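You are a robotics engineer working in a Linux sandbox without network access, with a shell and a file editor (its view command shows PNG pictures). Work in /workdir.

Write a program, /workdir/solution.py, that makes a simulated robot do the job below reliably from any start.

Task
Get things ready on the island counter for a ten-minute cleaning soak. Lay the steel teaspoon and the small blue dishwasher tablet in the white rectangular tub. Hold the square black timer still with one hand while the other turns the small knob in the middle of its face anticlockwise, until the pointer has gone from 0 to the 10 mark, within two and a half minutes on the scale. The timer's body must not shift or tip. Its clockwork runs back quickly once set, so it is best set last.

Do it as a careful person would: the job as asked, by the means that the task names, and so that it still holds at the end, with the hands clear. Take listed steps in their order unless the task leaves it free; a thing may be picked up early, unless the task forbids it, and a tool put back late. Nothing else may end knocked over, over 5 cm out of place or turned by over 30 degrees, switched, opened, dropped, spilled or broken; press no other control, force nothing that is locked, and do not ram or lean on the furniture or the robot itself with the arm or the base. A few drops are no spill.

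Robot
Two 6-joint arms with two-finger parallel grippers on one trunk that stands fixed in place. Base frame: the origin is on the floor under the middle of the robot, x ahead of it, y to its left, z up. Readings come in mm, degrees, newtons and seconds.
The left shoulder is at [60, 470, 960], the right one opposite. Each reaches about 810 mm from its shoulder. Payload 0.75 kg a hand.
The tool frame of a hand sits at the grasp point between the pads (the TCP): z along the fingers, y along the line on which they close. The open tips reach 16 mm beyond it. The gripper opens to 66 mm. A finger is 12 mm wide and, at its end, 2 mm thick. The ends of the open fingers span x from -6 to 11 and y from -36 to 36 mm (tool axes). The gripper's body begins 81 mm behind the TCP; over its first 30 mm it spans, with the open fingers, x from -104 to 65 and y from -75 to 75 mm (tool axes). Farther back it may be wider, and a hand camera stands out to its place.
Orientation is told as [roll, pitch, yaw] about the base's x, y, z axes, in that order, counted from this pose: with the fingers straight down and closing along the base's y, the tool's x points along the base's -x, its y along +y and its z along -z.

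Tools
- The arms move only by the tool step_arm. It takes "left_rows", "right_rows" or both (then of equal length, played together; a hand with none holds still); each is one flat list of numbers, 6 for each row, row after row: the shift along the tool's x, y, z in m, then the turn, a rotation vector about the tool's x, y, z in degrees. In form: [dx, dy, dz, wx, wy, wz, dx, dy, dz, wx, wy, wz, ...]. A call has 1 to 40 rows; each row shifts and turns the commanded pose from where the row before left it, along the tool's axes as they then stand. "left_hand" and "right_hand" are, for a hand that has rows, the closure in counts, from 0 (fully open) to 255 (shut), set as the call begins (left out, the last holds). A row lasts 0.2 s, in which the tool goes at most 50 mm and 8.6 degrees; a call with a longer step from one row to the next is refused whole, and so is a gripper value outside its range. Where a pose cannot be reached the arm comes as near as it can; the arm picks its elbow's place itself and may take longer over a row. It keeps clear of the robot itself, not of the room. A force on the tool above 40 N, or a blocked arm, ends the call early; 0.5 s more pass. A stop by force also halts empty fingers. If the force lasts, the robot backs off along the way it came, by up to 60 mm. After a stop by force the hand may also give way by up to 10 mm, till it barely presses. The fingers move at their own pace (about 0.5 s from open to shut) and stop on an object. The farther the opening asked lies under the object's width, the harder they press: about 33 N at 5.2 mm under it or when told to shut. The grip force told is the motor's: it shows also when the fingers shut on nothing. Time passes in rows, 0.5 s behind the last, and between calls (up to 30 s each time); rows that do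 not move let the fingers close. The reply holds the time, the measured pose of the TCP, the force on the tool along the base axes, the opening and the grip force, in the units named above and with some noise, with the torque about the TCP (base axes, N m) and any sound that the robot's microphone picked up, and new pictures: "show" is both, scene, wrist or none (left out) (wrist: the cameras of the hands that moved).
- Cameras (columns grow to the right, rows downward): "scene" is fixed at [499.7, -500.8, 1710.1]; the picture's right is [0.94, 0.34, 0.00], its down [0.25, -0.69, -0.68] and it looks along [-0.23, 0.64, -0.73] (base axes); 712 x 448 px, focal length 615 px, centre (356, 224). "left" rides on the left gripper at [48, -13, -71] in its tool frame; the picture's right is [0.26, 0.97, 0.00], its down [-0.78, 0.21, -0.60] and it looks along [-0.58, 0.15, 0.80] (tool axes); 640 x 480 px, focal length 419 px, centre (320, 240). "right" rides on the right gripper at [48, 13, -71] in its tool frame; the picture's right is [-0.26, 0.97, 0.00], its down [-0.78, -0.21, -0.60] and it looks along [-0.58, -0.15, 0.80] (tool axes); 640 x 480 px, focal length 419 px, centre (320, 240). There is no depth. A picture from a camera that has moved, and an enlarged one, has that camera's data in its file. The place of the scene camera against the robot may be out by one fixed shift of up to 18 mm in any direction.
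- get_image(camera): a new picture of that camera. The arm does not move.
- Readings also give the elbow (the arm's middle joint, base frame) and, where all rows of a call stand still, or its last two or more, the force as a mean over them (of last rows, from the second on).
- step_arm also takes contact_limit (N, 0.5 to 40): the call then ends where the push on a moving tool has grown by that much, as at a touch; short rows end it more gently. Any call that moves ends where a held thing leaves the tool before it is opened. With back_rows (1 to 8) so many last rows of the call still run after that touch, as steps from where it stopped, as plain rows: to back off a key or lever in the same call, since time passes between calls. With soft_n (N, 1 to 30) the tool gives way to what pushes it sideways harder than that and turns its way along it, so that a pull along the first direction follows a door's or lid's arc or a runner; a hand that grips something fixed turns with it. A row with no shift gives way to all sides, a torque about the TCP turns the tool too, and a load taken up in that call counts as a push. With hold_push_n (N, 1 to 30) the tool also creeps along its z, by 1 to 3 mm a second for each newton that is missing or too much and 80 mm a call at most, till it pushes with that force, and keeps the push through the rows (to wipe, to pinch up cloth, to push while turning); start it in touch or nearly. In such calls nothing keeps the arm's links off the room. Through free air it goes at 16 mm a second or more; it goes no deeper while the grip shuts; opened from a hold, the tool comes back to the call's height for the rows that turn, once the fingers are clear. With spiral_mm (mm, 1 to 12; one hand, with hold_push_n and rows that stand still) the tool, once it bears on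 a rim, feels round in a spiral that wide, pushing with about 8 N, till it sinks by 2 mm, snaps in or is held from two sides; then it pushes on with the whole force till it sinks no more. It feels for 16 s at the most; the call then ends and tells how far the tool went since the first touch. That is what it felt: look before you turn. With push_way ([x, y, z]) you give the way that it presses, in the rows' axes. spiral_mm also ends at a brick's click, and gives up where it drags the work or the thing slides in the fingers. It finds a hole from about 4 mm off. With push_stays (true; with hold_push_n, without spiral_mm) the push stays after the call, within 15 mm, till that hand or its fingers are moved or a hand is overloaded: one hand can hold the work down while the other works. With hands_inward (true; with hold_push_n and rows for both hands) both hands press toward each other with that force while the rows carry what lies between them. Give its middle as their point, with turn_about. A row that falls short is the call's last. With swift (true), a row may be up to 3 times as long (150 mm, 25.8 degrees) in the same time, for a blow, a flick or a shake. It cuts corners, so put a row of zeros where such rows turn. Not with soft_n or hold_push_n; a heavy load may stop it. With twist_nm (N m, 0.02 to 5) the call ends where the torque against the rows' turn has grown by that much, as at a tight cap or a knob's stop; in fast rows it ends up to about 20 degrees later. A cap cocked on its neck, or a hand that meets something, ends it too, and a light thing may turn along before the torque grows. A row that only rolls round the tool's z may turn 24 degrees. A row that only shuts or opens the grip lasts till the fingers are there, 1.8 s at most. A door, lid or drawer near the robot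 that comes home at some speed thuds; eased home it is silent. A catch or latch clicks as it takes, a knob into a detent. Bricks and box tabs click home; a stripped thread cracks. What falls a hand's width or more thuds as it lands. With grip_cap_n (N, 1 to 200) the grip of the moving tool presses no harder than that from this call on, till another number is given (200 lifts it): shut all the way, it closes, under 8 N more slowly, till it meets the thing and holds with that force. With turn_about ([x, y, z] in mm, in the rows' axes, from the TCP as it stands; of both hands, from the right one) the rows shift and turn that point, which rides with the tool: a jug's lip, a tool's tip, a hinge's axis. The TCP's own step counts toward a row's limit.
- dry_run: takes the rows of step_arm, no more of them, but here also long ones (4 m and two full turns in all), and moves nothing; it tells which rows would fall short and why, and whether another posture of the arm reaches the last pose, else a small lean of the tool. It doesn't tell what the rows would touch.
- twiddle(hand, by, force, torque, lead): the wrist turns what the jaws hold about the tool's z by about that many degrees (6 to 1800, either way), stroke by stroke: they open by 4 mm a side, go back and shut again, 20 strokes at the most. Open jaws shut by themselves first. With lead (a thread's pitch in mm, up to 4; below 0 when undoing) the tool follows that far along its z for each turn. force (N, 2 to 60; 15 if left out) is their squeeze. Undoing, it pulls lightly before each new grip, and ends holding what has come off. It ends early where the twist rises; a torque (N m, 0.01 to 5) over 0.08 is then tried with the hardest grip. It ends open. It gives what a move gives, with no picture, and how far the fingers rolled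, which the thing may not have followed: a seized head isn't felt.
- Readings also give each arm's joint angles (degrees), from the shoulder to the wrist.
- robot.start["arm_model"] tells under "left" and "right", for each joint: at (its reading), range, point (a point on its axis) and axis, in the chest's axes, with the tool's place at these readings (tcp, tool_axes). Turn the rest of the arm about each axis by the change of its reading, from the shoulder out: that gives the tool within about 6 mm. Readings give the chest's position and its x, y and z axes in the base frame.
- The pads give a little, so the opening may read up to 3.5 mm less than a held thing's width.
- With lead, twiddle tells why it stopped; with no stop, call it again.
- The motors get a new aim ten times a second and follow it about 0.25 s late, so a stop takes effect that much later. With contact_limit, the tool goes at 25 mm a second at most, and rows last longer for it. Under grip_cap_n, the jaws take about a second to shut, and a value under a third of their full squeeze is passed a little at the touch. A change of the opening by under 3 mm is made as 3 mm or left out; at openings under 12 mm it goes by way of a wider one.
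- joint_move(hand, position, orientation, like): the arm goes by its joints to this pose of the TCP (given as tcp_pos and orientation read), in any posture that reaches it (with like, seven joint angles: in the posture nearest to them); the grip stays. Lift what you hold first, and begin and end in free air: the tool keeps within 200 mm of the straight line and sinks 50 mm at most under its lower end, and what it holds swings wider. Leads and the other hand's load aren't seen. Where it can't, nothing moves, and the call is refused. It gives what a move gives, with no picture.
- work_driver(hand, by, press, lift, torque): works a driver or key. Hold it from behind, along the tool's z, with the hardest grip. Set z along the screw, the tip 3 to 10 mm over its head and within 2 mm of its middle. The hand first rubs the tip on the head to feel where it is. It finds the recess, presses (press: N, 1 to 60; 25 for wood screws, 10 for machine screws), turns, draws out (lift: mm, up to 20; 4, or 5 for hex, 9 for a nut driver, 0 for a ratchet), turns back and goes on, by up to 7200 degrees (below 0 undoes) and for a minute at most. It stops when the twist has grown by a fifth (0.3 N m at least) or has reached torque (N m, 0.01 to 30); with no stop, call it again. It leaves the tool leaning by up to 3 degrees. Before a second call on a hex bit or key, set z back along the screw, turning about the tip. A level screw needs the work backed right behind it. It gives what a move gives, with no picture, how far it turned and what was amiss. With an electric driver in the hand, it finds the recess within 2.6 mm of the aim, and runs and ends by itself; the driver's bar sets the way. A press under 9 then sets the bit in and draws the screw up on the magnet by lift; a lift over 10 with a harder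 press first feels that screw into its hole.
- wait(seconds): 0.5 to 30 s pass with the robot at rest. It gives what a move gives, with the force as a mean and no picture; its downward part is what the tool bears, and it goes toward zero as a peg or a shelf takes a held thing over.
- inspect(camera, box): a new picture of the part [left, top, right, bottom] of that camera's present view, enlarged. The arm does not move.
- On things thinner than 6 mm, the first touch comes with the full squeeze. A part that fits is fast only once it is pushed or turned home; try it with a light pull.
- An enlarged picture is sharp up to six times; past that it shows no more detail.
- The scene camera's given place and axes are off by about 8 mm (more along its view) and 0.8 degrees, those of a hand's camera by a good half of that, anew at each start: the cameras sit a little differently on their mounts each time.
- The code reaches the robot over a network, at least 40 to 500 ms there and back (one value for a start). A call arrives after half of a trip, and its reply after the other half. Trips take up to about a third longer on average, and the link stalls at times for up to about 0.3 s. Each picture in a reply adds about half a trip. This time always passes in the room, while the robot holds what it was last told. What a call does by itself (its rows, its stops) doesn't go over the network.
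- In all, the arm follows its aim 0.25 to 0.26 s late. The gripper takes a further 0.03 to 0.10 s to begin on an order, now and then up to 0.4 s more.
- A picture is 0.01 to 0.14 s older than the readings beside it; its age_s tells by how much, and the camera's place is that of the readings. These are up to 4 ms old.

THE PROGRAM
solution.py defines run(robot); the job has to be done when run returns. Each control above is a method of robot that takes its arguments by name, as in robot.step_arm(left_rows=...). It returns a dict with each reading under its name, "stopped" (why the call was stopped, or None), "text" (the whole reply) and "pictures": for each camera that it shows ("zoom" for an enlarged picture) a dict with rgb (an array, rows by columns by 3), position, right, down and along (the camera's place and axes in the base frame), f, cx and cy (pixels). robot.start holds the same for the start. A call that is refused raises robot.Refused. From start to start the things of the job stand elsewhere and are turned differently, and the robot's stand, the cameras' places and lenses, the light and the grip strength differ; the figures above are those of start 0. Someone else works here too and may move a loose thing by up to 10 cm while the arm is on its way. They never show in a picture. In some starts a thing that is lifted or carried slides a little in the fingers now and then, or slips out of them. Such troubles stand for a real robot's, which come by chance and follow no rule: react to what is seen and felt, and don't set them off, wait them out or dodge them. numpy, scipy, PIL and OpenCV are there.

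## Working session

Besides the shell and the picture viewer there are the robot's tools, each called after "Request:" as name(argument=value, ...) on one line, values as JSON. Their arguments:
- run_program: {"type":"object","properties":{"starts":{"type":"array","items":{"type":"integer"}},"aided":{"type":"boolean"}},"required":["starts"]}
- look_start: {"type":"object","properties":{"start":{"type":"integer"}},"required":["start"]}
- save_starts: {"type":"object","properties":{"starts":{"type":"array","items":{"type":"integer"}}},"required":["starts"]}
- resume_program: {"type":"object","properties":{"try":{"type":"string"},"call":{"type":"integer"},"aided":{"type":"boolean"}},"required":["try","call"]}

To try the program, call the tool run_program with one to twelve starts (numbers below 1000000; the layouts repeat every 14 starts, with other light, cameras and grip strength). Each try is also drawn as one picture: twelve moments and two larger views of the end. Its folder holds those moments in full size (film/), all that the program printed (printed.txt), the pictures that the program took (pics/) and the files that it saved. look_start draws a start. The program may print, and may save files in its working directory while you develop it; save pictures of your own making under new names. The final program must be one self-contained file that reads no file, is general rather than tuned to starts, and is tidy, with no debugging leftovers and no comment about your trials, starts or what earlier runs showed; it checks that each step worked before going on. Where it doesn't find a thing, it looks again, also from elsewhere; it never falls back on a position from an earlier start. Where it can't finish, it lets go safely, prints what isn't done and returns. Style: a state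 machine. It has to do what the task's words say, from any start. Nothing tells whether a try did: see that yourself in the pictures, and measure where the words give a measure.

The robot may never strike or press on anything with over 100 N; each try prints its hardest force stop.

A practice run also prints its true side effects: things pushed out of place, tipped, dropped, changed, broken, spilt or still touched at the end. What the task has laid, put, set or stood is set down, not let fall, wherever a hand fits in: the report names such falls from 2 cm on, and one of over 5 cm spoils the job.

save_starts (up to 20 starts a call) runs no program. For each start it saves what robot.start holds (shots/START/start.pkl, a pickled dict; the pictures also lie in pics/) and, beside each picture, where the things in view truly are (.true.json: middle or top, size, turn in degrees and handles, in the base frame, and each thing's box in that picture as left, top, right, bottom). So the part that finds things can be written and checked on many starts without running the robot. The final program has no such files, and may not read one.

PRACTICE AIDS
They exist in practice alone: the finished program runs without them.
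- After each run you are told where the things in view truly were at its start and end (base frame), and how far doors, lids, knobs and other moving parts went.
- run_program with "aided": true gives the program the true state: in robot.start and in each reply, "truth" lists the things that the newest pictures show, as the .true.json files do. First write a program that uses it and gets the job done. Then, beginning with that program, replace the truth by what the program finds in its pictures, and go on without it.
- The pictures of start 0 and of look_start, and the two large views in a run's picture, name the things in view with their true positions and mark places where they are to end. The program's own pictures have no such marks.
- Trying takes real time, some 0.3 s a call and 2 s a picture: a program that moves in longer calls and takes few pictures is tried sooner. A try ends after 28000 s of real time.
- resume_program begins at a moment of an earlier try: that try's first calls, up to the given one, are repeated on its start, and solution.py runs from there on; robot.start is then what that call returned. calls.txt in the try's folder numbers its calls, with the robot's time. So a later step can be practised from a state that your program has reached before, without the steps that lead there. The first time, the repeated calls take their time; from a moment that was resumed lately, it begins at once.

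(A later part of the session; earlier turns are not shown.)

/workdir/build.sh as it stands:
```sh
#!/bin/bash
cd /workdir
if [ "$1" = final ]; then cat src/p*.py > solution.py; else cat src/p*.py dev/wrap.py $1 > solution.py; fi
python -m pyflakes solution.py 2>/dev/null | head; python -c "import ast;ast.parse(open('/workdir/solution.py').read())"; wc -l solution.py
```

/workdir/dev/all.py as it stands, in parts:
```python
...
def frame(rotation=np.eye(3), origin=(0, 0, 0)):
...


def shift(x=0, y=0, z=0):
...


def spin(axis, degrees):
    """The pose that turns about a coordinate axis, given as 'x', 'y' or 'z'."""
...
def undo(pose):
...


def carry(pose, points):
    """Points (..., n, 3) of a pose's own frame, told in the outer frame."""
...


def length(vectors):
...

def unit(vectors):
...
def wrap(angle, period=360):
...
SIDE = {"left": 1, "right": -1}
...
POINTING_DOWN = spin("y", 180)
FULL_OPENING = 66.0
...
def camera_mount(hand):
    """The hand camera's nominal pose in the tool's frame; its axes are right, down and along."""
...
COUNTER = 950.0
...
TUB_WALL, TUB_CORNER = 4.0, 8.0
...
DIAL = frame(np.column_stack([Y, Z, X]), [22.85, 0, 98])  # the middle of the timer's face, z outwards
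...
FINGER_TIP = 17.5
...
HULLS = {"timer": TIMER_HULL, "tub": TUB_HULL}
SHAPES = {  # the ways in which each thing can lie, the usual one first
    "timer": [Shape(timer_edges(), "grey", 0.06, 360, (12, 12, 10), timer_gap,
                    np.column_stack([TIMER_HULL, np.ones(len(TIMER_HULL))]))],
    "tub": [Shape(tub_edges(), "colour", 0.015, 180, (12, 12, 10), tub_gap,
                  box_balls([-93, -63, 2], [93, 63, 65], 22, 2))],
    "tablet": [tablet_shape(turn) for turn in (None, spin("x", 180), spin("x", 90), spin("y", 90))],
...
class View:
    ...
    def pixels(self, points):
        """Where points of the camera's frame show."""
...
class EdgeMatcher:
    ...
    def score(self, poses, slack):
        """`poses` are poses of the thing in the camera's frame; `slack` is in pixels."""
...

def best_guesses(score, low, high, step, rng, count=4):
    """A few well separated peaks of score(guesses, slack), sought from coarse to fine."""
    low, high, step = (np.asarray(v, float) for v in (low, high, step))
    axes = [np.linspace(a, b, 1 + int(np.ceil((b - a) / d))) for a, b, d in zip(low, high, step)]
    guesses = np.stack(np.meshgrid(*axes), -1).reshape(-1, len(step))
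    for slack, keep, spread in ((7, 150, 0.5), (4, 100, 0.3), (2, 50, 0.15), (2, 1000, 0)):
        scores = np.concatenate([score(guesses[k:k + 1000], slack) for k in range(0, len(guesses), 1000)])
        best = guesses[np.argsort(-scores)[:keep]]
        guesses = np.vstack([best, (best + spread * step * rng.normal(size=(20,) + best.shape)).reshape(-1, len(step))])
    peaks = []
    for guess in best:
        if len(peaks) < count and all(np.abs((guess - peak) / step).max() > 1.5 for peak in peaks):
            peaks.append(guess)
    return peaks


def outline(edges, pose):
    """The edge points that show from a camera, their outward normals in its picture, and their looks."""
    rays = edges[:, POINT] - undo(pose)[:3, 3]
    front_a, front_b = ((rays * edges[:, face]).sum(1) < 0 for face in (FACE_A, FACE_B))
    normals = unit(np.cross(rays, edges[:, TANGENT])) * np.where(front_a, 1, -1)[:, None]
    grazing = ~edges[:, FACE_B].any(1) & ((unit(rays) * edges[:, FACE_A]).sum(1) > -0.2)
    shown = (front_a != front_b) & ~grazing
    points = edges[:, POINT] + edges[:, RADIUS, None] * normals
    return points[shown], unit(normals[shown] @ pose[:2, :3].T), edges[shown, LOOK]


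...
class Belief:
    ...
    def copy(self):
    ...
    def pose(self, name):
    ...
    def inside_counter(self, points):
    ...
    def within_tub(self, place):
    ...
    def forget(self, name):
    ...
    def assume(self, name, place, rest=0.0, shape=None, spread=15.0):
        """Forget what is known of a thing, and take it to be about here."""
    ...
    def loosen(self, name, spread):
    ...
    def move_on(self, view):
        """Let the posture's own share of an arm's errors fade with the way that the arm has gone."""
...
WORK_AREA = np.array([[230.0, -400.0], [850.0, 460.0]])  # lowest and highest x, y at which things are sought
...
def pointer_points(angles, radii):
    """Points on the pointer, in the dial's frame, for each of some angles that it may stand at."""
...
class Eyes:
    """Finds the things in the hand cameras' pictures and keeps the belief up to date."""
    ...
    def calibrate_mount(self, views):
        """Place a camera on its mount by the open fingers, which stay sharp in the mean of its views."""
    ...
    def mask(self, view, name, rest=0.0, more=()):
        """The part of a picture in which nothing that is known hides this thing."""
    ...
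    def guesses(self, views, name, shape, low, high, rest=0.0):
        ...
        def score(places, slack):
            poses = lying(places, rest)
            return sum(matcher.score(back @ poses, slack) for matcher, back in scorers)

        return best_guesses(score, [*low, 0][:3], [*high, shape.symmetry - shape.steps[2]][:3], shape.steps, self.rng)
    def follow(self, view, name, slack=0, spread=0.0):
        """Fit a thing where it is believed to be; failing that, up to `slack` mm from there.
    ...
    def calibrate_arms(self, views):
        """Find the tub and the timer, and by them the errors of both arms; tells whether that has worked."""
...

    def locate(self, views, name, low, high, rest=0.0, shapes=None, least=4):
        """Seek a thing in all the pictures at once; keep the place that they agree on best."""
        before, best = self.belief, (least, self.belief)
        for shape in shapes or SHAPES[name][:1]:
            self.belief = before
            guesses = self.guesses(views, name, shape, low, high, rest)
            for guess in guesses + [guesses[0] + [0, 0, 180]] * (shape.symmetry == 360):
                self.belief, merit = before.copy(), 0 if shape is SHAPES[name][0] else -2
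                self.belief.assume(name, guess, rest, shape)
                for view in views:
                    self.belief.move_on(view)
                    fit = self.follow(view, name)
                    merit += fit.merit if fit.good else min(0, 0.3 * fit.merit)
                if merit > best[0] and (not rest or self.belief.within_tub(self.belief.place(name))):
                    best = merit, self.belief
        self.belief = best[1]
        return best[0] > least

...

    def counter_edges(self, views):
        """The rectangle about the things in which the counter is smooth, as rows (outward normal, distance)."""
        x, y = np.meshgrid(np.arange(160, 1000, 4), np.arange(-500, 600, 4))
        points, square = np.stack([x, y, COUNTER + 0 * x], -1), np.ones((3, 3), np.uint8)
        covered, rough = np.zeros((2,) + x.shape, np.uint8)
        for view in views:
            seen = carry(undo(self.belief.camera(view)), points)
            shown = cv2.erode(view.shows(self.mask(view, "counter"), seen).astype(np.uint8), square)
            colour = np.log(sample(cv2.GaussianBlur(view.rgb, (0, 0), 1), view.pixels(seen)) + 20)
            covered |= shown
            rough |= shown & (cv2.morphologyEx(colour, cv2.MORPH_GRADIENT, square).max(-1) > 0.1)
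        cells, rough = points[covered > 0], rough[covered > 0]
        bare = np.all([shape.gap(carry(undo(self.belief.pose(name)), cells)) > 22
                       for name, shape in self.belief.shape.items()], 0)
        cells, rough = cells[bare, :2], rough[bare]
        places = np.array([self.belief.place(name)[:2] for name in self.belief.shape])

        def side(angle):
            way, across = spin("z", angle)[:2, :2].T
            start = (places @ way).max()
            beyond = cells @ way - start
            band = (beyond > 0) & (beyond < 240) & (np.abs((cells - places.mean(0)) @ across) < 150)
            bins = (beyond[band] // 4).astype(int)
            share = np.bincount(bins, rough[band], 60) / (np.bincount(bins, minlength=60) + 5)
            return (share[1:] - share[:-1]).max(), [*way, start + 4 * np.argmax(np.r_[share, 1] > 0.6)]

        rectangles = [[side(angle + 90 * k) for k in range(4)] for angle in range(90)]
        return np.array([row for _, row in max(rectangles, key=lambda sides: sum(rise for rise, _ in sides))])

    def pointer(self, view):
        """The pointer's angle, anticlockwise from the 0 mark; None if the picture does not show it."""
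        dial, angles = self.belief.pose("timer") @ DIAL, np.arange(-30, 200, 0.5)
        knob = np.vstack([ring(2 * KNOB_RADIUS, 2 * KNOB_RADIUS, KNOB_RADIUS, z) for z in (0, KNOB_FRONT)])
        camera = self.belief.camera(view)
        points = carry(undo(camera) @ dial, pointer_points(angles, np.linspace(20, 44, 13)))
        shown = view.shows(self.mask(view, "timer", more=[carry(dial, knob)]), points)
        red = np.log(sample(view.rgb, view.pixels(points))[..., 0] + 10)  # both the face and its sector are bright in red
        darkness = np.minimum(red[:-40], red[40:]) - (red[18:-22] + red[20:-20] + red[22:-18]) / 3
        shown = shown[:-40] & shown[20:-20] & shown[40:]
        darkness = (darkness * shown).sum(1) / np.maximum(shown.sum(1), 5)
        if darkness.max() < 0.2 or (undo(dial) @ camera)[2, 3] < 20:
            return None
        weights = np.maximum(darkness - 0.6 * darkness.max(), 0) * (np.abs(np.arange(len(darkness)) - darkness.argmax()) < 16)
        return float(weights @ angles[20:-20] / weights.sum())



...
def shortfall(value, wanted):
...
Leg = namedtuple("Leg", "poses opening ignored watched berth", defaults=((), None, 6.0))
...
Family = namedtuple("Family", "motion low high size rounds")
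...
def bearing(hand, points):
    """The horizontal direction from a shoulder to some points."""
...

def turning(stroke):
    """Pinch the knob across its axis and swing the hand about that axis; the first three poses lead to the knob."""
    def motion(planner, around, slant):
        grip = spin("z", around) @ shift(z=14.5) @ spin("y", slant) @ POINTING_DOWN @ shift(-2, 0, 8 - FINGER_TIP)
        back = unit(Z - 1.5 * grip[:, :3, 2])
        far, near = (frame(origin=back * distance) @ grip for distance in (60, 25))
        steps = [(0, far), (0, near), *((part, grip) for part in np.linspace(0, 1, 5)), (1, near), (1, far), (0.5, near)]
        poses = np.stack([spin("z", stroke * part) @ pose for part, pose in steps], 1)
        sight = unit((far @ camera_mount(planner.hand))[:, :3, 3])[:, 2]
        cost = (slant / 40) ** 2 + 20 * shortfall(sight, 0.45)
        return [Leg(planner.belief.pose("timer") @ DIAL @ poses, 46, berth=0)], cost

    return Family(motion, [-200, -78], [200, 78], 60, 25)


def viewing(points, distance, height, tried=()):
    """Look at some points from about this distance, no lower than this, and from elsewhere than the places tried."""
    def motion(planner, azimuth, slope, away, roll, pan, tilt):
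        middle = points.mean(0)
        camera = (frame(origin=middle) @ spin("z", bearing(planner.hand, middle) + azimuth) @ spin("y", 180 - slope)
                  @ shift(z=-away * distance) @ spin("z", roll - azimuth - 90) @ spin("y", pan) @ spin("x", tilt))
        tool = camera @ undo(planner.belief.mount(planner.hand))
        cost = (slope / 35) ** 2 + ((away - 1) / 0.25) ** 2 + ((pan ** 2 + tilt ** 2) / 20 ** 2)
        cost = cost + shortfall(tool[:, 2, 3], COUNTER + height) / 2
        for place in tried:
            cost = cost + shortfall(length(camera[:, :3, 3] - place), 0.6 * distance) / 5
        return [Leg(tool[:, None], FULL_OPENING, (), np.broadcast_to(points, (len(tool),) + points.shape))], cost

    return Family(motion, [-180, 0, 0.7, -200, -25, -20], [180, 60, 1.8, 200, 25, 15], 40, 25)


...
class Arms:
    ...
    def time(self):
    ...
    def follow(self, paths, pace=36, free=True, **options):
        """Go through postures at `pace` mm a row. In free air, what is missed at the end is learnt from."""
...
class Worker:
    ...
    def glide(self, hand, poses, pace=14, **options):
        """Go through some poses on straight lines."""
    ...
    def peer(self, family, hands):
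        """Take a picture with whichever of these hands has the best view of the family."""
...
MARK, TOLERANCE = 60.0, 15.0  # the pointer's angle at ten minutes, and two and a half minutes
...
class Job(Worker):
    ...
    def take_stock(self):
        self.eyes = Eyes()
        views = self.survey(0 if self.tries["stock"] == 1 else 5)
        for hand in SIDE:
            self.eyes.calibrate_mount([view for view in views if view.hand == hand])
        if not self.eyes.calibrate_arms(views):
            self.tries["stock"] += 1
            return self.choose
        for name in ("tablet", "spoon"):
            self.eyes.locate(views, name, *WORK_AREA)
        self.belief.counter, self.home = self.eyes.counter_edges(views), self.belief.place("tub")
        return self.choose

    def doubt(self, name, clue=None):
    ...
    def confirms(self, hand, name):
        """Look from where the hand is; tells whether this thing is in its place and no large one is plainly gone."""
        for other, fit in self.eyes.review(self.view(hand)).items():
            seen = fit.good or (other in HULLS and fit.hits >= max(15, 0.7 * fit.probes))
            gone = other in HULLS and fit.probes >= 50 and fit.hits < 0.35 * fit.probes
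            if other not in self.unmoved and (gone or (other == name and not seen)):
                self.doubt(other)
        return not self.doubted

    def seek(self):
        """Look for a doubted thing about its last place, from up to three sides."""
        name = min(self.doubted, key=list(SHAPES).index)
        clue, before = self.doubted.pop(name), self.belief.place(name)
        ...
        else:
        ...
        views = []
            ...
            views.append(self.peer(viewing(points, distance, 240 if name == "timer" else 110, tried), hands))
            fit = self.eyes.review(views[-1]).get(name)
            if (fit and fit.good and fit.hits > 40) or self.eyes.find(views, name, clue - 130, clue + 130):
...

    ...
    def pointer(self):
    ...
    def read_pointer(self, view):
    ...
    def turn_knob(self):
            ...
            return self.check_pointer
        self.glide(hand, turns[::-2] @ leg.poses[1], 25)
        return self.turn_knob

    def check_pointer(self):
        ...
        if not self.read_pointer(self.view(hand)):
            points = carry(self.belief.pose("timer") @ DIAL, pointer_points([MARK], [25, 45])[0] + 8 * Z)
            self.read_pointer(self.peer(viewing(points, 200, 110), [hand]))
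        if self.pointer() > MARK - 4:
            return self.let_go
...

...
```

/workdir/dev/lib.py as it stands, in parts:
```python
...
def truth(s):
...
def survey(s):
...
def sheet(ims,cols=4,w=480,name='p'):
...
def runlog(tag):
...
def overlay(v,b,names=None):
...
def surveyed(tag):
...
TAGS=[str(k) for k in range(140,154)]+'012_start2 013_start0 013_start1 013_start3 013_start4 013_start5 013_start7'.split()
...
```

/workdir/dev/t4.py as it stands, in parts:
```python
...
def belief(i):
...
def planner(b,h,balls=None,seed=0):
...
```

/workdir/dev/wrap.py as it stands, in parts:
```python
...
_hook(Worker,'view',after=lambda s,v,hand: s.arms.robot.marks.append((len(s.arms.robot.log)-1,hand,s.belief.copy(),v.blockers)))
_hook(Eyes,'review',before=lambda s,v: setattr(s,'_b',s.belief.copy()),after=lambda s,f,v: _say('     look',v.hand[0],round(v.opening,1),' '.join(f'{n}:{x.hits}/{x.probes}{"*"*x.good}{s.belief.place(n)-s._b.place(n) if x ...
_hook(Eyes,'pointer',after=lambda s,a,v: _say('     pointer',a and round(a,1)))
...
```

```bash
cd /workdir && python - <<'E'
import re
def sub(f,a,b,n=1):
    s=open(f).read(); assert s.count(a)>=1,(f,a); 
    if n==1: assert s.count(a)==1,(f,a,s.count(a))
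    open(f,'w').write(s.replace(a,b))
open('/workdir/dev/ed.py','w').write('''def sub(f,a,b,n=1):
    import glob
    f=glob.glob(f'/workdir/src/{f}*.py')[0] if len(f)==2 else f
    s=open(f).read(); assert s.count(a)>=1,(f,a)
    if n==1: assert s.count(a)==1,(f,a,s.count(a))
    open(f,'w').write(s.replace(a,b))
def between(f,a,b,new):
    import glob
    f=glob.glob(f'/workdir/src/{f}*.py')[0] if len(f)==2 else f
    s=open(f).read(); i=s.index(a); j=s.index(b,i+1) if b else len(s); open(f,'w').write(s[:i]+new+s[j:])
''')
E
cd dev && python - <<'E'
from ed import *
between('p3','def best_guesses','def outline','''def best_guesses(score, low, high, step, rng, count=4):
    """A few well separated peaks of score(guesses, slack), sought from coarse to fine."""
    def scores(guesses, slack):
        return np.concatenate([score(guesses[k:k + 1000], slack) for k in range(0, len(guesses), 1000)])

    low, high, step = (np.asarray(v, float) for v in (low, high, step))
    axes = [np.linspace(a, b, 1 + int(np.ceil((b - a) / d))) for a, b, d in zip(low, high, step)]
    grid = np.stack(np.meshgrid(*axes), -1).reshape(-1, len(step))
    grid = grid[np.argsort(-scores(grid, 7))[:5000]]
    best = grid[np.sort(np.unique(grid // (2.5 * step), axis=0, return_index=True)[1])]  # one for each neighbourhood
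    for slack, keep, spread in ((4, 180, 0.6), (4, 90, 0.35), (2, 45, 0.25), (2, 25, 0.12)):
        trials = best[:keep] + spread * step * rng.normal(size=(25,) + best[:keep].shape)
        trials[0] = best[:keep]
        values = scores(trials.reshape(-1, len(step)), slack).reshape(len(trials), -1)
        best = trials[values.argmax(0), np.arange(values.shape[1])][np.argsort(-values.max(0))]
    peaks = []
    for guess in best:
        if len(peaks) < count and all(np.abs((guess - peak) / step).max() > 1.5 for peak in peaks):
            peaks.append(guess)
    return peaks


''')
sub('p4','''            return sum(matcher.score(back @ poses, slack) for matcher, back in scorers)
''','''            share = np.where(self.belief.inside_counter(places) > 15, 1, 0.5)  # the counter's own edges mislead
            return share * sum(matcher.score(back @ poses, slack) for matcher, back in scorers)
''')
between('p4','    def locate','    def counter_edges','''    def locate(self, views, name, low, high, rest=0.0, shape=None, least=4):
        """Seek a thing in all the pictures at once; keep the place that they agree on best."""
        before, best, shape = self.belief, (least, self.belief), shape or SHAPES[name][0]
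        guesses = self.guesses(views, name, shape, low, high, rest)
        for guess in guesses + [guesses[0] + [0, 0, 180]] * (shape.symmetry == 360):
            self.belief, merit = before.copy(), 0
            self.belief.assume(name, guess, rest, shape)
            for view in views:
                self.belief.move_on(view)
                fit = self.follow(view, name)
                merit += fit.merit if fit.good else min(0, 0.3 * fit.merit)
            if merit > best[0] and (name in HULLS or self.belief.within_tub(self.belief.place(name)) == bool(rest)):
                best = merit, self.belief
        self.belief = best[1]
        return best[0] > least

    def find(self, views, name, low, high):
        """Seek a thing between two corners, however it lies; a small one is sought in the tub first."""
        if name in HULLS:
            return len(views) > 1 and self.locate(views, name, low, high, least=30)
        tub = self.belief.place("tub")[:2]
        return any(self.locate(views, name, *area, shape) for shape in SHAPES[name]
                   for area in ((tub - 90, tub + 90, TUB_WALL), (low, high, 0.0)))

    def review(self, view, sought=None):
        """Check the known things against a new picture, and return their fits. The one sought may have shifted."""
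        self.belief.move_on(view)
        fits = {}
        for name in [name for name in SHAPES if name in self.belief.shape]:
            self.belief.loosen(name, 0.5)
            fits[name] = self.follow(view, name, 20 * (name == sought), 12)
        return fits

''')
sub('p4','''        if darkness.max() < 0.2 or (undo(dial) @ camera)[2, 3] < 20:''','''        if darkness.max() < 0.2 or unit((undo(dial) @ camera)[:3, 3])[2] < 0.4:''')
sub('p8','''        for name in ("tablet", "spoon"):
            self.eyes.locate(views, name, *WORK_AREA)
        self.belief.counter, self.home = self.eyes.counter_edges(views), self.belief.place("tub")
''','''        for name in ("tablet", "spoon"):
            self.eyes.locate(views, name, *WORK_AREA)
            self.belief.counter = self.eyes.counter_edges(views)
        self.home = self.belief.place("tub")
''')
sub('p8','self.eyes.review(self.view(hand)).items()','self.eyes.review(self.view(hand), name).items()')
sub('p8','self.eyes.review(views[-1]).get(name)','self.eyes.review(views[-1], name).get(name)')
between('p5','def turning','def viewing','''def turning(stroke):
    """Pinch the knob across its axis and swing the hand about that axis.

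    The first three poses lead to the knob, from one that shows the pointer."""
    def motion(planner, around, slant, nod):
        dial, mount = planner.belief.pose("timer") @ DIAL, camera_mount(planner.hand)
        grip = spin("z", around) @ shift(z=14.5) @ spin("y", slant) @ POINTING_DOWN @ shift(-2, 0, 8 - FINGER_TIP)
        back = unit(Z - 1.5 * grip[:, :3, 2])
        near = frame(origin=25 * back) @ grip
        camera = frame(origin=60 * back) @ grip @ mount @ spin("x", nod)
        far = camera @ undo(mount)
        steps = [(0, far), (0, near), *((part, grip) for part in np.linspace(0, 1, 5)),
                 (1, near), (1, far), (0.5, far), (0.5, near)]
        poses = np.stack([spin("z", stroke * part) @ pose for part, pose in steps], 1)
        watched = np.broadcast_to(carry(dial, scale_points([0, 35, 70])), (len(grip), 3, 3))
        cost = (slant / 40) ** 2 + (nod / 25) ** 2 + 20 * shortfall(unit(camera[:, :3, 3])[:, 2], 0.5)
        return [Leg(dial @ poses, 46, (), watched, 0)], cost

    return Family(motion, [-200, -78, -10], [200, 78, 35], 60, 30)


''')
sub('p5','''def turning(stroke):''','''def scale_points(angles):
    """Points just off the timer's face, in the dial's frame, over the pointer as it stands at these angles."""
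    return pointer_points(angles, [33])[:, 0] + 5 * Z


def turning(stroke):''')
between('p5','def viewing',None,'''def viewing(points, distance, height, tried=(), facing=np.eye(3)):
    """Look at some points from about this distance, no lower than this, and from elsewhere than the places tried.

    They show best from along the z of the axes `facing`."""
    def motion(planner, azimuth, slope, away, roll, pan, tilt):
        middle = points.mean(0)
        camera = (frame(facing, middle) @ spin("z", bearing(planner.hand, middle) + azimuth) @ spin("y", 180 - slope)
                  @ shift(z=-away * distance) @ spin("z", roll - azimuth - 90) @ spin("y", pan) @ spin("x", tilt))
        tool = camera @ undo(planner.belief.mount(planner.hand))
        cost = (slope / 35) ** 2 + ((away - 1) / 0.25) ** 2 + ((pan ** 2 + tilt ** 2) / 20 ** 2)
        cost = cost + shortfall(tool[:, 2, 3], COUNTER + height) / 2
        for place in tried:
            cost = cost + shortfall(length(camera[:, :3, 3] - place), 0.6 * distance) / 5
        return [Leg(tool[:, None], FULL_OPENING, (), np.broadcast_to(points, (len(tool),) + points.shape))], cost

    return Family(motion, [-180, 0, 0.7, -200, -25, -20], [180, 60, 1.8, 200, 25, 15], 40, 25)
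''')
sub('p8','''            points = carry(self.belief.pose("timer") @ DIAL, pointer_points([MARK], [25, 45])[0] + 8 * Z)
            self.read_pointer(self.peer(viewing(points, 200, 110), [hand]))
        if self.pointer() > MARK - 4:''','''            dial = self.belief.pose("timer") @ DIAL
            sight = viewing(carry(dial, scale_points([MARK - 30, MARK + 10])), 170, 60, facing=dial[:3, :3])
            self.read_pointer(self.peer(sight, [hand]))
        if self.pointer() > MARK - 6:''')
sub('p8','self.glide(hand, turns[::-2] @ leg.poses[1], 25)','self.glide(hand, turns[::-2] @ leg.poses[1], 32)')
sub('wrap.py',"before=lambda s,v: setattr(s,'_b',s.belief.copy()),after=lambda s,f,v:","before=lambda s,v,*a: setattr(s,'_b',s.belief.copy()),after=lambda s,f,v,*a:")
E
cat t2.py t4.py
```

```text
from lib import *
from multiprocessing import Pool
cv2.setNumThreads(1)
def one(tag):
    out=[];t=time.time(); s=int(tag.split('start')[-1])
    V=survey(s) if 140<=s<154 else runlog(tag)[1][:8]
    E=Eyes(); tr=truth(s)
    views={h:[v for v in V if v.hand==h] for h in SIDE}
    for h in SIDE: E.calibrate_mount(views[h])
    V=[views[hand][k] for k in (3, 2, 1, 0) for hand in SIDE]
    out.append(E.calibrate_arms(V))
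    for name in ('tablet','spoon'): E.locate(V,name,*WORK_AREA)
    for name in SHAPES:
        e=E.belief.place(name)-tr[name]; e[2]=wrap(e[2],SHAPES[name][0].symmetry); out.append(f'{name} {e if name in E.belief.shape else None}')
    out.append(''.join(str(sum(E.belief.fit(v,n,E.mask(v,n)).good for v in V if v.hand==h)) for h in SIDE for n in E.belief.shape))
    out.append([None if a is None else round(a,1) for a in [E.pointer(v) for v in V]])
    o=E.counter_outline(V); v=views['left'][3]; im=overlay(v,E.belief)
    px=v.pixels(carry(undo(E.belief.camera(v)),np.column_stack([o,np.full(len(o),COUNTER)])))
    cv2.polylines(im,[px.astype(np.int32)],True,(0,0,255),2)
    pickle.dump((o,{n:E.belief.place(n) for n in SHAPES}),open(f'/tmp/outline{s%14}.pkl','wb'))
    return f'{tag} {time.time()-t:.0f}s '+' '.join(map(str,out)),im
View.call=View.time=0
with Pool(2) as p:
    ims=[]
    for o,im in p.imap(one,sys.argv[1:] or [str(k) for k in range(140,154)]): print(o); ims.append(im)
sheet(ims,5,384)
from lib import *
from multiprocessing import Pool
PARK=np.array([10,-5,45,0,100,0.])
def belief(i):
    E,V=surveyed(140+i); E.belief.counter=E.counter_edges(V); return E.belief
def planner(b,h,balls=None,seed=0):
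    o=OTHER[h]
    if balls is None: balls=arm_balls(o,PARK,b.tool(o,PARK),hand_balls(o,66))
    return Planner(b,h,balls,np.random.default_rng(seed))
def desc(P,p):
    o=f'{p.hand[0]} {p.cost:.1f} {p.choice}'
    for leg in p.legs:
        q=P.belief.joints(p.hand,leg.poses); room,apart=P.gaps(q,leg.poses,hand_balls(p.hand,leg.opening),leg.ignored,leg.berth)
        o+=f' |el {q[:,2].min():.0f} gap {room.min():.1f}'
    return o
def timer(i):
    b=belief(i); b.forget('spoon'); b.forget('tablet'); out=[]; t=time.time()
    for h in SIDE:
        for sweep in (72,42,32):
            P=planner(b,h); k=P.best(turning(sweep),searches=1)
            if k.cost<300: Q=planner(b,OTHER[h],P.swept(k)); g=Q.best(holding()); out.append(f'  {sweep} turn {desc(P,k)}   hold {desc(Q,g)}')
            if k.cost<10: break
    return f'{i} {time.time()-t:.1f}s\n'+'\n'.join(out)
def small(i):
    b=belief(i); out=[]; t=time.time()
    for n in ('spoon','tablet'):
        P=planner(b,'left'); p=P.best(transferring(n,b.shape[n],in_tub)); out.append(f'  {n} {desc(P,p)}')
        if p.cost>EASY:
            p=P.best(transferring(n,b.shape[n],in_tub,False)); out.append(f'    put only {desc(P,p)}')
            P=planner(b,'right'); p=P.best(transferring(n,b.shape[n],on_counter('left'))); out.append(f'    relay {desc(P,p)}')
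        b.forget(n)
    return f'{i} {time.time()-t:.1f}s\n'+'\n'.join(out)
def slide(i):
    b=belief(i); out=[]; t=time.time(); home=b.place('tub')
    for a in range(0,360,30):
        goal=home+80*spin('z',a)[:3,0]
        if length(goal[:2]-SHOULDER['left'][:2])>700: continue
        P=planner(b,'left'); p=P.best(sliding(goal),searches=1); out.append(f'  {a} {desc(P,p)}')
        if p.cost<50:
            c=b.copy(); c.state[SLOTS['tub']]=goal+p.choice[-3:]; P=planner(c,'left')
            for n in ('spoon','tablet'): out[-1]+=f' {n} {P.best(transferring(n,b.shape[n],in_tub),searches=1).cost:.0f}'
    return f'{i} {time.time()-t:.1f}s\n'+'\n'.join(out)
if __name__=='__main__':
  with Pool(2) as p:
    for o in p.imap(globals()[sys.argv[1]],[int(a) for a in sys.argv[2:]] or range(14)): print(o)
```

```bash
cd /workdir/dev && export OMP_NUM_THREADS=1 OPENBLAS_NUM_THREADS=1 && cat > t2.py <<'E'
from lib import *
from multiprocessing import Pool
cv2.setNumThreads(1)
def one(tag):
    out=[];t=time.time(); s=int(tag.split('start')[-1])
    V=survey(s) if 140<=s<154 else runlog(tag)[1][:8]
    E=Eyes(); tr=truth(s)
    views={h:[v for v in V if v.hand==h] for h in SIDE}
    for h in SIDE: E.calibrate_mount(views[h])
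    V=[views[hand][k] for k in (3, 2, 1, 0) for hand in SIDE]
    out.append(E.calibrate_arms(V))
    if not out[0]: return tag+' FAILED'
    for name in ('tablet','spoon'): E.locate(V,name,*WORK_AREA); E.belief.counter=E.counter_edges(V)
    for name in SHAPES:
        e=E.belief.place(name)-tr[name]; e[2]=wrap(e[2],SHAPES[name][0].symmetry); out.append(f'{name} {e if name in E.belief.shape else None}')
    out.append(''.join(str(sum(E.belief.fit(v,n,E.mask(v,n)).good for v in V if v.hand==h)) for h in SIDE for n in E.belief.shape))
    out.append(np.array([E.belief.inside_counter(E.belief.place(n)) for n in E.belief.shape]).round())
    d=dict(E.belief.__dict__); d['shape']=list(d['shape'])
    pickle.dump(d,open(f'/tmp/belief_{tag}.pkl','wb'))
    return f'{tag} {time.time()-t:.0f}s '+' '.join(map(str,out))
with Pool(2) as p:
    for o in p.imap(one,sys.argv[1:] or TAGS+'014_start14 014_start15 014_start17 014_start18'.split()): print(o)
E
python t2.py; sed -i 's/E,V=surveyed(140+i); E.belief.counter=E.counter_edges(V); return/E,V=surveyed(140+i); return/' t4.py; python t4.py timer
```

```text
140 13s True timer [-4.7 -3.5 -0.3] tub [-4.1 -4.2 -0.5] tablet [-4.6 -3.  -0. ] spoon [-4.  -2.7  0.1] 43223422 [79. 80. 52. 44.]
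141 12s True timer [-0.7 -0.1  0.4] tub [-0.8  0.6  0.4] tablet [-2.4  0.2  0.5] spoon [-2.4  0.6 -0.3] 34333320 [130.  72.  84.  40.]
142 15s True timer [ 0.5 -0.2  0.2] tub [-0.8  0.7  0. ] tablet [-0.9 -0.   0.2] spoon [-0.6  0.6 -0.4] 43323421 [140.  16.  28.  69.]
143 14s True timer [-0.5 -2.  -0. ] tub [ 0.5 -2.2  0.2] tablet [ 0.4 -1.9 -0.1] spoon None 443343 [48. 64. 72.]
144 14s True timer [-9.3  2.5  0.3] tub [-9.8  3.9  0.8] tablet [-10.5   2.4  -0. ] spoon [-9.9  2.6  0.4] 34223221 [149.  52.  56.  40.]
145 14s True timer [ 1.  -0.1 -0.2] tub [ 2.7 -1.  -0.5] tablet [ 1.7 -0.3  0. ] spoon [ 2.  -0.1 -0.3] 34443444 [ 72. 101.  60.  32.]
146 13s True timer [-4.   3.5 -0. ] tub [-5.7  2.8 -0.3] tablet [-4.4  1.6 -0.4] spoon [-4.8  2.1 -0.1] 43324424 [100.  81.  12.  39.]
147 13s True timer [5.4 0.5 0.5] tub [ 5.  -0.   0.3] tablet [ 4.8 -0.7  0.2] spoon [ 4.7 -0.4  0. ] 43224333 [48. 68. 36. 39.]
148 13s True timer [ -6.5 -10.1  -0.7] tub [ -2.5 -11.6  -1.1] tablet [-2.7 -7.7 -0.4] spoon [-4.7 -7.3 -0.7] 43223422 [109.   8.  32.  34.]
149 13s True timer [1.  9.1 0.4] tub [ 0.2 11.4  0.7] tablet [1.  8.5 0.3] spoon [0.1 9.4 0.2] 33433343 [ 88. 100.  16.  60.]
150 13s True timer [ 2.8 -5.8 -0.3] tub [ 4.1 -6.9  0.1] tablet [ 2.8 -5.3 -0.7] spoon [ 4.7 -4.4 -0.7] 44224422 [73. 93. 43. 28.]
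151 13s True timer [3.1 0.7 0. ] tub [2.  0.3 0. ] tablet [ 1.3 -1.2  0.7] spoon [ 0.4 -0.2 -0.7] 32323402 [132.  32. 148.  96.]
152 12s True timer [1.6 4.8 0.7] tub [0.1 5.9 0.1] tablet [1.2 4.1 0.7] spoon [0.2 4.2 0.2] 43244433 [48. 76. 24. 27.]
153 13s True timer [ 1.9 -0.8 -0.1] tub [ 2.1 -2.3  0.2] tablet [ 1.2 -1.4 -0.4] spoon [ 1.6 -1.4 -0.7] 44423422 [ 76.  93. 140.  40.]
012_start2 14s True timer [-0.1  0.4  0.3] tub [-1.5  1.9  0. ] tablet [-1.1  1.2  0.4] spoon [-1.3  1.5 -0.3] 43323421 [140.  16.  24.  65.]
013_start0 13s True timer [-4.  -3.1 -0.4] tub [-2.3 -2.7 -0.4] tablet [-3.1 -1.9 -0. ] spoon [-2.7 -1.2  0. ] 44223422 [74. 80. 52. 40.]
013_start1 14s True timer [ 0.7 -0.8  0.3] tub [ 0.6 -0.1  0.5] tablet [-0.7 -1.   0.6] spoon [-0.9 -0.1 -0.6] 33343220 [125.  72.  80.  36.]
013_start3 15s True timer [ 0.7 -2.   0.2] tub [ 1.3 -1.7  0.4] tablet [ 1.3 -2.4  0.2] spoon None 442343 [48. 64. 76.]
013_start4 15s True timer [-10.2   2.4   0.3] tub [-10.6   3.9   0.8] tablet [-10.9   2.6  -0.2] spoon [-10.4   2.8   0.3] 34224211 [149.  52.  56.  40.]
013_start5 15s True timer [ 1.2 -0.2 -0.2] tub [ 2.8 -1.1 -0.5] tablet [ 1.8 -0.1 -0.2] spoon [ 2.2 -0.  -0.3] 34443444 [ 72. 101.  60.  32.]
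013_start7 12s True timer [5.  1.1 0.5] tub [ 4.  -0.1  0.5] tablet [ 4.  -1.2  0.4] spoon [ 4.6 -0.9  0.3] 43224233 [44. 68. 36. 40.]
014_start14 13s True timer [-4.4 -3.2 -0.3] tub [-2.4 -3.3 -0.3] tablet [-3.3 -2.4 -0. ] spoon [-2.9 -2.   0.1] 44223412 [70. 84. 53. 40.]
014_start15 13s True timer [ 0.8 -0.8  0.4] tub [ 1.  -0.2  0.3] tablet [-0.6 -0.1  0.4] spoon [-0.6  0.3 -0.2] 44343310 [130.  72.  84.  36.]
014_start17 14s True timer [ 0.9 -1.5  0. ] tub [ 2.2 -1.   0.4] tablet [ 1.5 -1.5  0.1] spoon [ 1.1 -0.2  0.4] 44243431 [128.  64.  75.  44.]
014_start18 12s True timer [-9.2  1.1  0.2] tub [-9.6  2.3  0.7] tablet [-10.3   1.4  -0.1] spoon [-10.6   2.1   0.1] 34224421 [149.  52.  56.  40.]
0 2.4s
  72 turn l 3.1 [-22.  -13.5  12.1] |el 46 gap 5.6   hold r 1.6 [-97.9   8.4  -0.2   0.8   0. ] |el 102 gap 9.4
  72 turn r 2.0 [102.1   0.    0.2] |el 108 gap 6.5   hold l 1.7 [68.9 -6.7 -0.   1.2  0. ] |el 70 gap 9.4
1 7.8s
  42 turn l 14.7 [172.7 -54.   10.2] |el 45 gap 5.8   hold r 1.8 [84.3 -4.3 -1.8  0.4 10.4] |el 49 gap 9.1
  32 turn l 9.8 [184.3 -54.8  11.5] |el 42 gap 5.8   hold r 1.8 [84.3 -4.3 -1.8  0.4 10.4] |el 49 gap 9.1
2 4.6s
  72 turn r 2.0 [37.8  0.1  6.5] |el 81 gap 6.5   hold l 1.7 [78.1 -6.1 -0.   1.5  0.1] |el 75 gap 9.4
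3 3.9s
  42 turn l 6.2 [-30.7 -41.2  14.9] |el 39 gap 5.2   hold r 1.6 [-99.9   7.9   0.2   0.2   1.6] |el 100 gap 9.4
  72 turn r 2.0 [109.    0.   -0.2] |el 113 gap 6.5   hold l 1.6 [90.8 -8.6 -0.1  1.4  0. ] |el 49 gap 9.4
4 5.3s
  72 turn r 5.8 [-64.2 -55.   18.3] |el 41 gap 5.8   hold l 5.3 [-87.9  15.   -9.8   0.9  10. ] |el 47 gap 7.4
5 1.9s
  72 turn l 1.9 [43.1  0.   0.7] |el 51 gap 6.5   hold r 1.6 [-99.1   7.8   0.    0.2   0.2] |el 68 gap 9.4
  72 turn r 1.9 [107.7  -0.   -0.3] |el 69 gap 6.5   hold l 1.6 [93.1 -7.9 -0.4  1.1  2.9] |el 52 gap 9.3
6 8.5s

7 2.6s
  72 turn l 2.9 [44.3 -0.5  0.4] |el 45 gap 6.5   hold r 1.7 [-61.    5.    0.    0.7   0. ] |el 116 gap 9.4
  72 turn r 2.0 [141.1  -3.9   0.3] |el 80 gap 6.2   hold l 1084.0 [59.6 29.4 28.   2.   2.1] |el -19 gap 4.0
8 4.6s
  72 turn r 2.0 [28.6  0.1  7.5] |el 77 gap 6.5   hold l 7.9 [101.2  -8.  -11.9   1.9   0. ] |el 41 gap 7.1
9 4.4s
  42 turn l 5.3 [-33.8 -56.1  12.9] |el 43 gap 5.9   hold r 1090.1 [-57.9 -30.4  28.    0.9   6.5] |el -20 gap 4.0
  72 turn r 3.3 [49.8 33.8  1.7] |el 49 gap 5.1   hold l 1.7 [69.1 -8.2  0.5  1.1  0.4] |el 76 gap 9.3
10 3.5s
  72 turn l 3.5 [13.  26.   3.3] |el 45 gap 5.1   hold r 2.3 [-45.4   3.   -1.9   0.1   0.1] |el 80 gap 9.1
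  72 turn r 5.4 [136.8 -16.5  -1.1] |el 38 gap 5.4   hold l 1535.8 [54.7 32.6 28.   1.4  6.2] |el -38 gap 3.7
11 5.0s
  72 turn r 2.2 [34.4 -0.   7.6] |el 84 gap 6.5   hold l 1.7 [99.5 -7.1  0.   1.5  0. ] |el 109 gap 9.4
12 4.3s
  72 turn r 2.6 [-21.6   0.    7.8] |el 99 gap 6.5   hold l 1.5 [67.4 -6.9 -0.1  1.4  3.3] |el 53 gap 9.4
13 7.3s
  72 turn l 3.5 [47.5 38.4  1. ] |el 54 gap 5.1   hold r 2.9 [-76.2  -2.5   0.2   0.5   0. ] |el 123 gap 9.3
  42 turn r 14.3 [-187.8  -51.1    3.5] |el 45 gap 5.6   hold l 1198.3 [ 31.9 -55.   28.    1.2   0.3] |el -22 gap 1.7
  32 turn r 8.9 [170.6 -42.3   1.6] |el 42 gap 5.2   hold l 1134.5 [ 22.7 -55.   28.    0.3   7.3] |el -18 gap 0.8
```

```bash
cd /workdir/dev && export OMP_NUM_THREADS=1 OPENBLAS_NUM_THREADS=1 && cat > t6.py <<'E'
from lib import *
ims=[]
for tag in ('143','013_start3','014_start17','148','142','147'):
    E,W=surveyed(tag); tr=truth(int(tag.split('start')[-1]))['spoon']; E.belief.forget('spoon'); E.belief.counter=c=E.counter_edges(W)
    print(c, tr, E.belief.inside_counter(tr))
    print(np.array(E.guesses(W,'spoon',SHAPES['spoon'][0],*WORK_AREA)))
    o=np.array([np.linalg.solve(c[[k,(k+1)%4],:2],c[[k,(k+1)%4],2]) for k in range(4)])
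    v=W[0]; im=overlay(v,E.belief); px=v.pixels(carry(undo(E.belief.camera(v)),np.column_stack([o,np.full(len(o),COUNTER)])))
    cv2.polylines(im,[px.astype(np.int32)],True,(0,0,255),2); ims.append(im)
    E.belief.counter*=0
    print(np.array(E.guesses(W,'spoon',SHAPES['spoon'][0],*WORK_AREA)))
sheet(ims,3,640)
E
python t6.py
```

```text
[[   1.     0.   872.5]
 [   0.     1.    62.8]
 [  -1.     0.  -343.4]
 [  -0.    -1.   225.6]] [384.  56.  18.] 6.841459827966425
[[386.5  47.7  25.4]
 [381.8  47.5 196.3]
 [521.8 156.8   4.5]]
[[386.4  54.6  18.6]
 [382.3  54.7 189.8]
 [528.1 156.6   3.7]
 [535.1 156.5 363.8]]
[[   1.     0.   873.3]
 [   0.     1.    63.3]
 [  -1.     0.  -340.3]
 [  -0.    -1.   225.7]] [384.  56.  18.] 7.299581096792053
[[387.9  48.3  23.2]
 [383.   48.1 196.4]
 [371.3  48.3  18. ]
 [558.4 141.8 352.7]]
[[385.8  53.9  19.6]
 [381.2  55.2 203.9]
 [563.2 141.   -5.3]
 [558.7 141.7 353.1]]
[[   1.     0.   874.2]
 [   0.     1.    64. ]
 [  -1.     0.  -340.5]
 [  -0.    -1.   225.1]] [384.  56.  18.] 7.985402880401857
[[384.8  48.8  24.3]
 [383.   48.9 196.9]
 [367.4  48.6 208. ]
 [494.  157.6 175.8]]
[[387.2  55.2  18.1]
 [385.4  55.5 190.7]
 [367.4  48.2 207.7]
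 [465.9 157.5 175.4]]
[[   1.     0.   900.5]
 [   0.     1.   234.3]
 [  -1.     0.  -337.3]
 [  -0.    -1.   129.1]] [376.   9. -57.] 38.705012973871646
[[372.1   1.9 302.6]
 [530.7 -81.6 354.2]
 [531.6 -81.5  -5. ]
 [527.  -80.6 187.4]]
[[371.6   1.4 302.1]
 [530.4 -81.   -4.8]
 [530.2 -80.9 354.6]
 [526.  -80.7 186.8]]
[[   1.     0.   848.2]
 [   0.     1.   340.7]
 [  -1.     0.  -340.1]
 [  -0.    -1.    21.3]] [410. 192. -93.] 69.85477831381843
[[409.3 192.4 266.2]
 [507.5  34.5 181.9]
 [514.5  33.8 350.5]
 [516.3  39.1  -0.6]]
[[409.7 191.6 266.3]
 [512.1  33.8 179.3]
 [515.7  33.4 350.6]
 [517.1  39.2  -0.7]]
[[   1.     0.   759. ]
 [   0.     1.    94. ]
 [  -1.     0.  -347.8]
 [  -0.    -1.   273.4]] [382. -83.  -2.] 34.210607797456305
[[387.9 -82.6 357.8]
 [387.  -83.   -1.7]
 [387.6 -81.5 173.6]]
[[387.6 -82.6  -1.3]
 [387.6 -82.8 357.2]
 [387.5 -81.6 173.5]]
```

View /workdir/my/p.png

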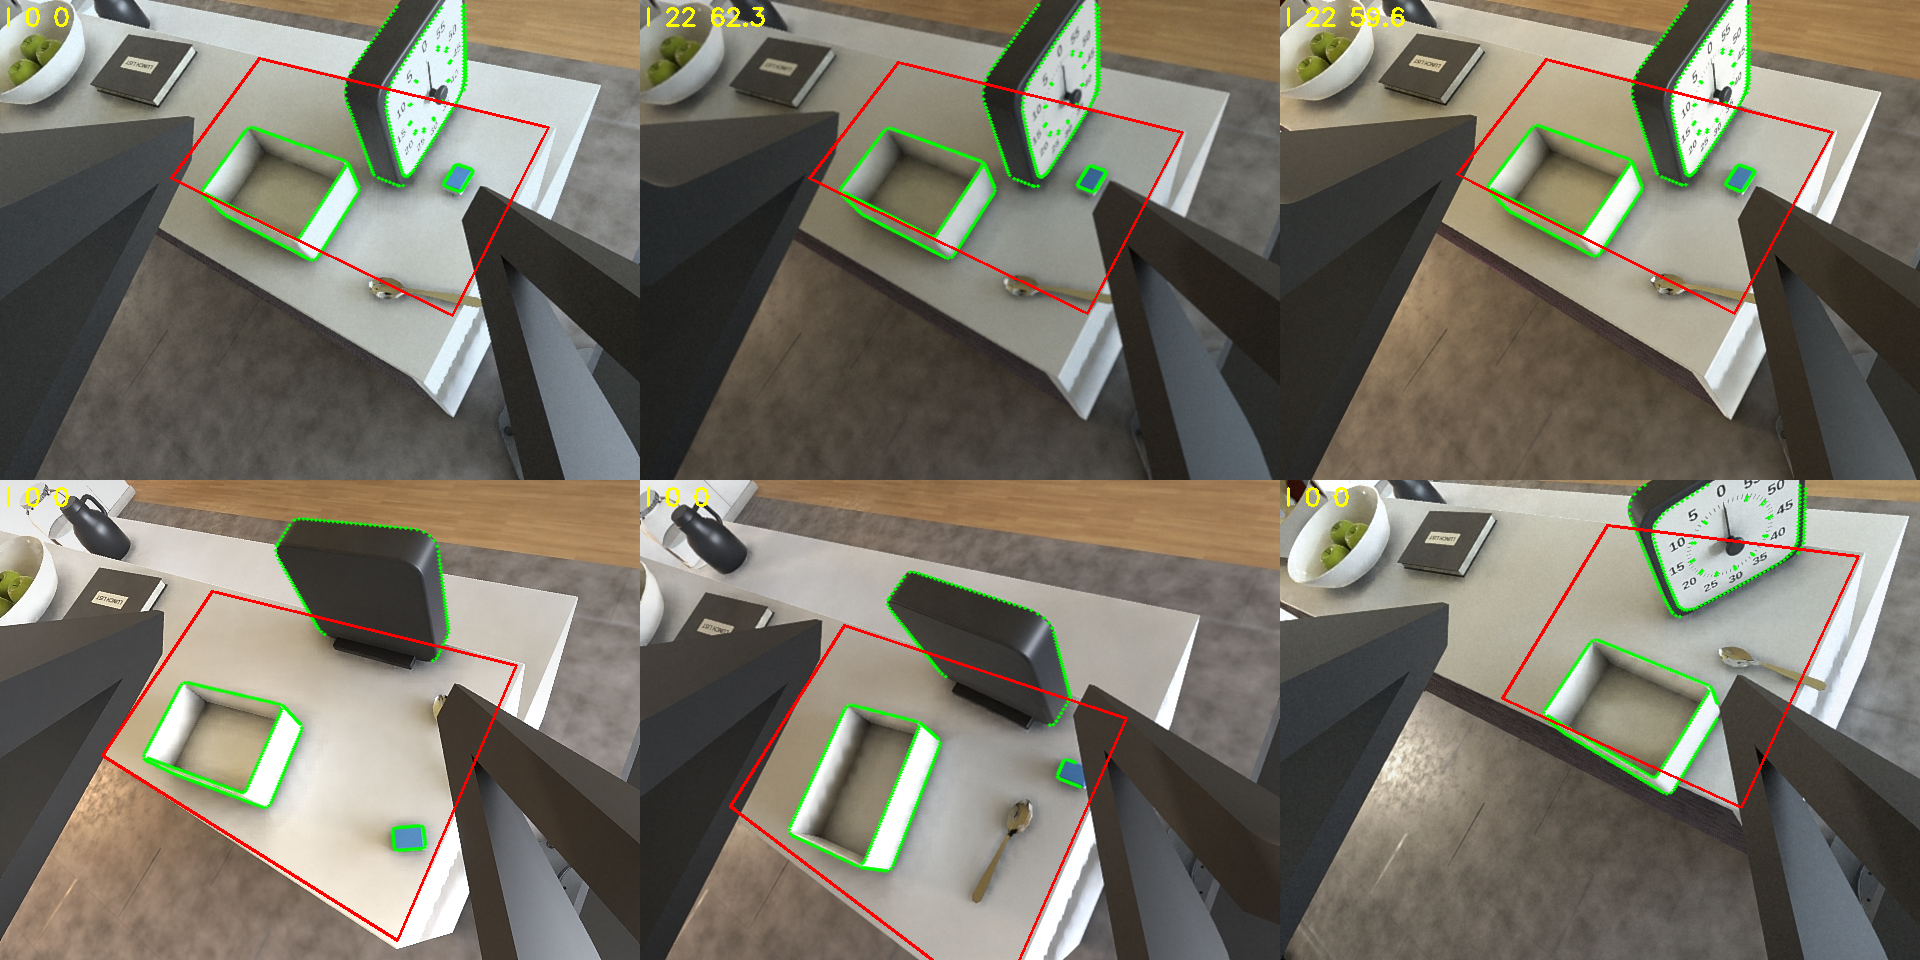

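```bash
cd /workdir/dev && export OMP_NUM_THREADS=1 OPENBLAS_NUM_THREADS=1 && python - <<'E'
from ed import *
sub('p4','''            share = np.where(self.belief.inside_counter(places) > 15, 1, 0.5)  # the counter's own edges mislead
            return share * sum(''','''            return sum(''')
sub('p8','''            self.belief.counter = self.eyes.counter_edges(views)
        self.home = self.belief.place("tub")
''','''        self.belief.counter, self.home = self.eyes.counter_edges(views), self.belief.place("tub")
''')
sub('t2.py',"E.locate(V,name,*WORK_AREA); E.belief.counter=E.counter_edges(V)","E.locate(V,name,*WORK_AREA)\n    E.belief.counter=E.counter_edges(V)")
E
python t2.py | cut -c1-200; cd .. && ./build.sh
```

```text
140 12s True timer [-4.7 -3.5 -0.3] tub [-4.1 -4.2 -0.5] tablet [-4.6 -3.  -0. ] spoon [-3.9 -2.7  0.1] 43223422 [79. 80. 52. 44.]
141 12s True timer [-0.7 -0.1  0.4] tub [-0.8  0.6  0.4] tablet [-2.4  0.2  0.5] spoon [-2.4  0.7 -0.3] 34333320 [130.  72.  84.  40.]
142 14s True timer [ 0.5 -0.3  0.2] tub [-0.8  0.6  0. ] tablet [-0.9 -0.1  0.2] spoon [-0.6  0.5 -0.4] 43323421 [140.  16.  28.  69.]
143 14s True timer [-0.5 -2.  -0. ] tub [ 0.4 -2.2  0.2] tablet [ 0.4 -1.9 -0.1] spoon [ 0.3 -1.   0.4] 44343431 [128.  64.  75.  44.]
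144 14s True timer [-9.3  2.5  0.3] tub [-9.8  4.   0.8] tablet [-10.5   2.4  -0. ] spoon [-9.9  2.6  0.4] 34223221 [149.  52.  56.  40.]
145 14s True timer [ 1.1 -0.1 -0.2] tub [ 2.7 -1.  -0.5] tablet [ 1.8 -0.2  0. ] spoon [ 2.  -0.1 -0.3] 34443444 [ 72. 101.  60.  32.]
146 11s True timer [-4.   3.5 -0. ] tub [-5.7  2.8 -0.3] tablet [-4.4  1.6 -0.4] spoon [-4.9  2.1 -0.1] 43324424 [100.  81.  12.  39.]
147 12s True timer [5.6 0.6 0.5] tub [5.2 0.  0.3] tablet [ 5.  -0.6  0.2] spoon [ 4.9 -0.4  0. ] 43224333 [48. 68. 36. 39.]
148 12s True timer [ -6.5 -10.1  -0.7] tub [ -2.5 -11.6  -1.1] tablet [-2.7 -7.7 -0.4] spoon [-4.7 -7.3 -0.7] 43223422 [109.   8.  32.  34.]
149 12s True timer [1.  9.2 0.4] tub [ 0.2 11.5  0.7] tablet [1.  8.7 0.3] spoon [0.  9.5 0.2] 33433343 [ 88. 100.  16.  60.]
150 11s True timer [ 2.8 -5.8 -0.3] tub [ 4.1 -6.9  0.1] tablet [ 2.8 -5.2 -0.7] spoon [ 4.7 -4.4 -0.7] 44224422 [73. 93. 43. 28.]
151 12s True timer [3.2 0.7 0. ] tub [2.1 0.3 0. ] tablet [ 1.4 -1.2  0.7] spoon [ 0.5 -0.2 -0.7] 32323402 [132.  32. 148.  96.]
152 11s True timer [1.5 4.9 0.7] tub [0.1 6.  0.1] tablet [1.2 4.2 0.7] spoon [0.2 4.2 0.2] 43244433 [48. 76. 24. 27.]
153 12s True timer [ 0.5 -1.  -0.1] tub [ 0.8 -2.5  0.2] tablet [-0.1 -1.4 -0.4] spoon [ 0.2 -1.4 -0.8] 44423422 [ 76.  93. 140.  40.]
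012_start2 12s True timer [-0.1  0.4  0.3] tub [-1.5  2.   0. ] tablet [-1.1  1.2  0.4] spoon [-1.3  1.5 -0.3] 43323421 [140.  16.  24.  65.]
013_start0 11s True timer [-3.9 -3.  -0.4] tub [-2.3 -2.7 -0.4] tablet [-3.  -1.8 -0. ] spoon [-2.6 -1.2  0. ] 44223422 [74. 80. 52. 40.]
013_start1 13s True timer [ 0.6 -0.8  0.3] tub [ 0.5 -0.2  0.5] tablet [-0.8 -1.   0.6] spoon [-1.  -0.1 -0.6] 33343220 [125.  72.  80.  36.]
013_start3 14s True timer [ 0.7 -2.   0.2] tub [ 1.2 -1.8  0.4] tablet [ 1.2 -2.3  0.2] spoon [ 0.8 -1.3  0.6] 44243432 [127.  64.  75.  44.]
013_start4 14s True timer [-10.2   2.4   0.3] tub [-10.6   3.9   0.8] tablet [-10.9   2.6  -0.2] spoon [-10.4   2.8   0.3] 34224211 [149.  52.  55.  40.]
013_start5 14s True timer [ 1.2 -0.2 -0.2] tub [ 2.8 -1.1 -0.5] tablet [ 1.8 -0.1 -0.2] spoon [ 2.1 -0.  -0.3] 34443444 [ 72. 101.  60.  32.]
013_start7 12s True timer [5.  1.1 0.5] tub [ 4.1 -0.1  0.5] tablet [ 4.1 -1.2  0.4] spoon [ 4.7 -0.9  0.2] 43224233 [44. 68. 36. 40.]
014_start14 12s True timer [-4.4 -3.2 -0.3] tub [-2.4 -3.2 -0.3] tablet [-3.2 -2.4 -0. ] spoon [-2.9 -2.   0.1] 44223412 [70. 84. 53. 40.]
014_start15 12s True timer [ 0.8 -0.8  0.4] tub [ 0.9 -0.1  0.3] tablet [-0.6 -0.1  0.4] spoon [-0.7  0.3 -0.2] 44343310 [130.  72.  84.  36.]
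014_start17 13s True timer [ 0.9 -1.5  0. ] tub [ 2.2 -1.1  0.4] tablet [ 1.5 -1.5  0. ] spoon [ 1.1 -0.2  0.4] 44243431 [128.  64.  75.  44.]
014_start18 11s True timer [-9.4  1.2  0.2] tub [-9.7  2.3  0.7] tablet [-10.5   1.4  -0.1] spoon [-10.8   2.1   0.1] 34224421 [149.  52.  56.  40.]
1913 solution.py
```

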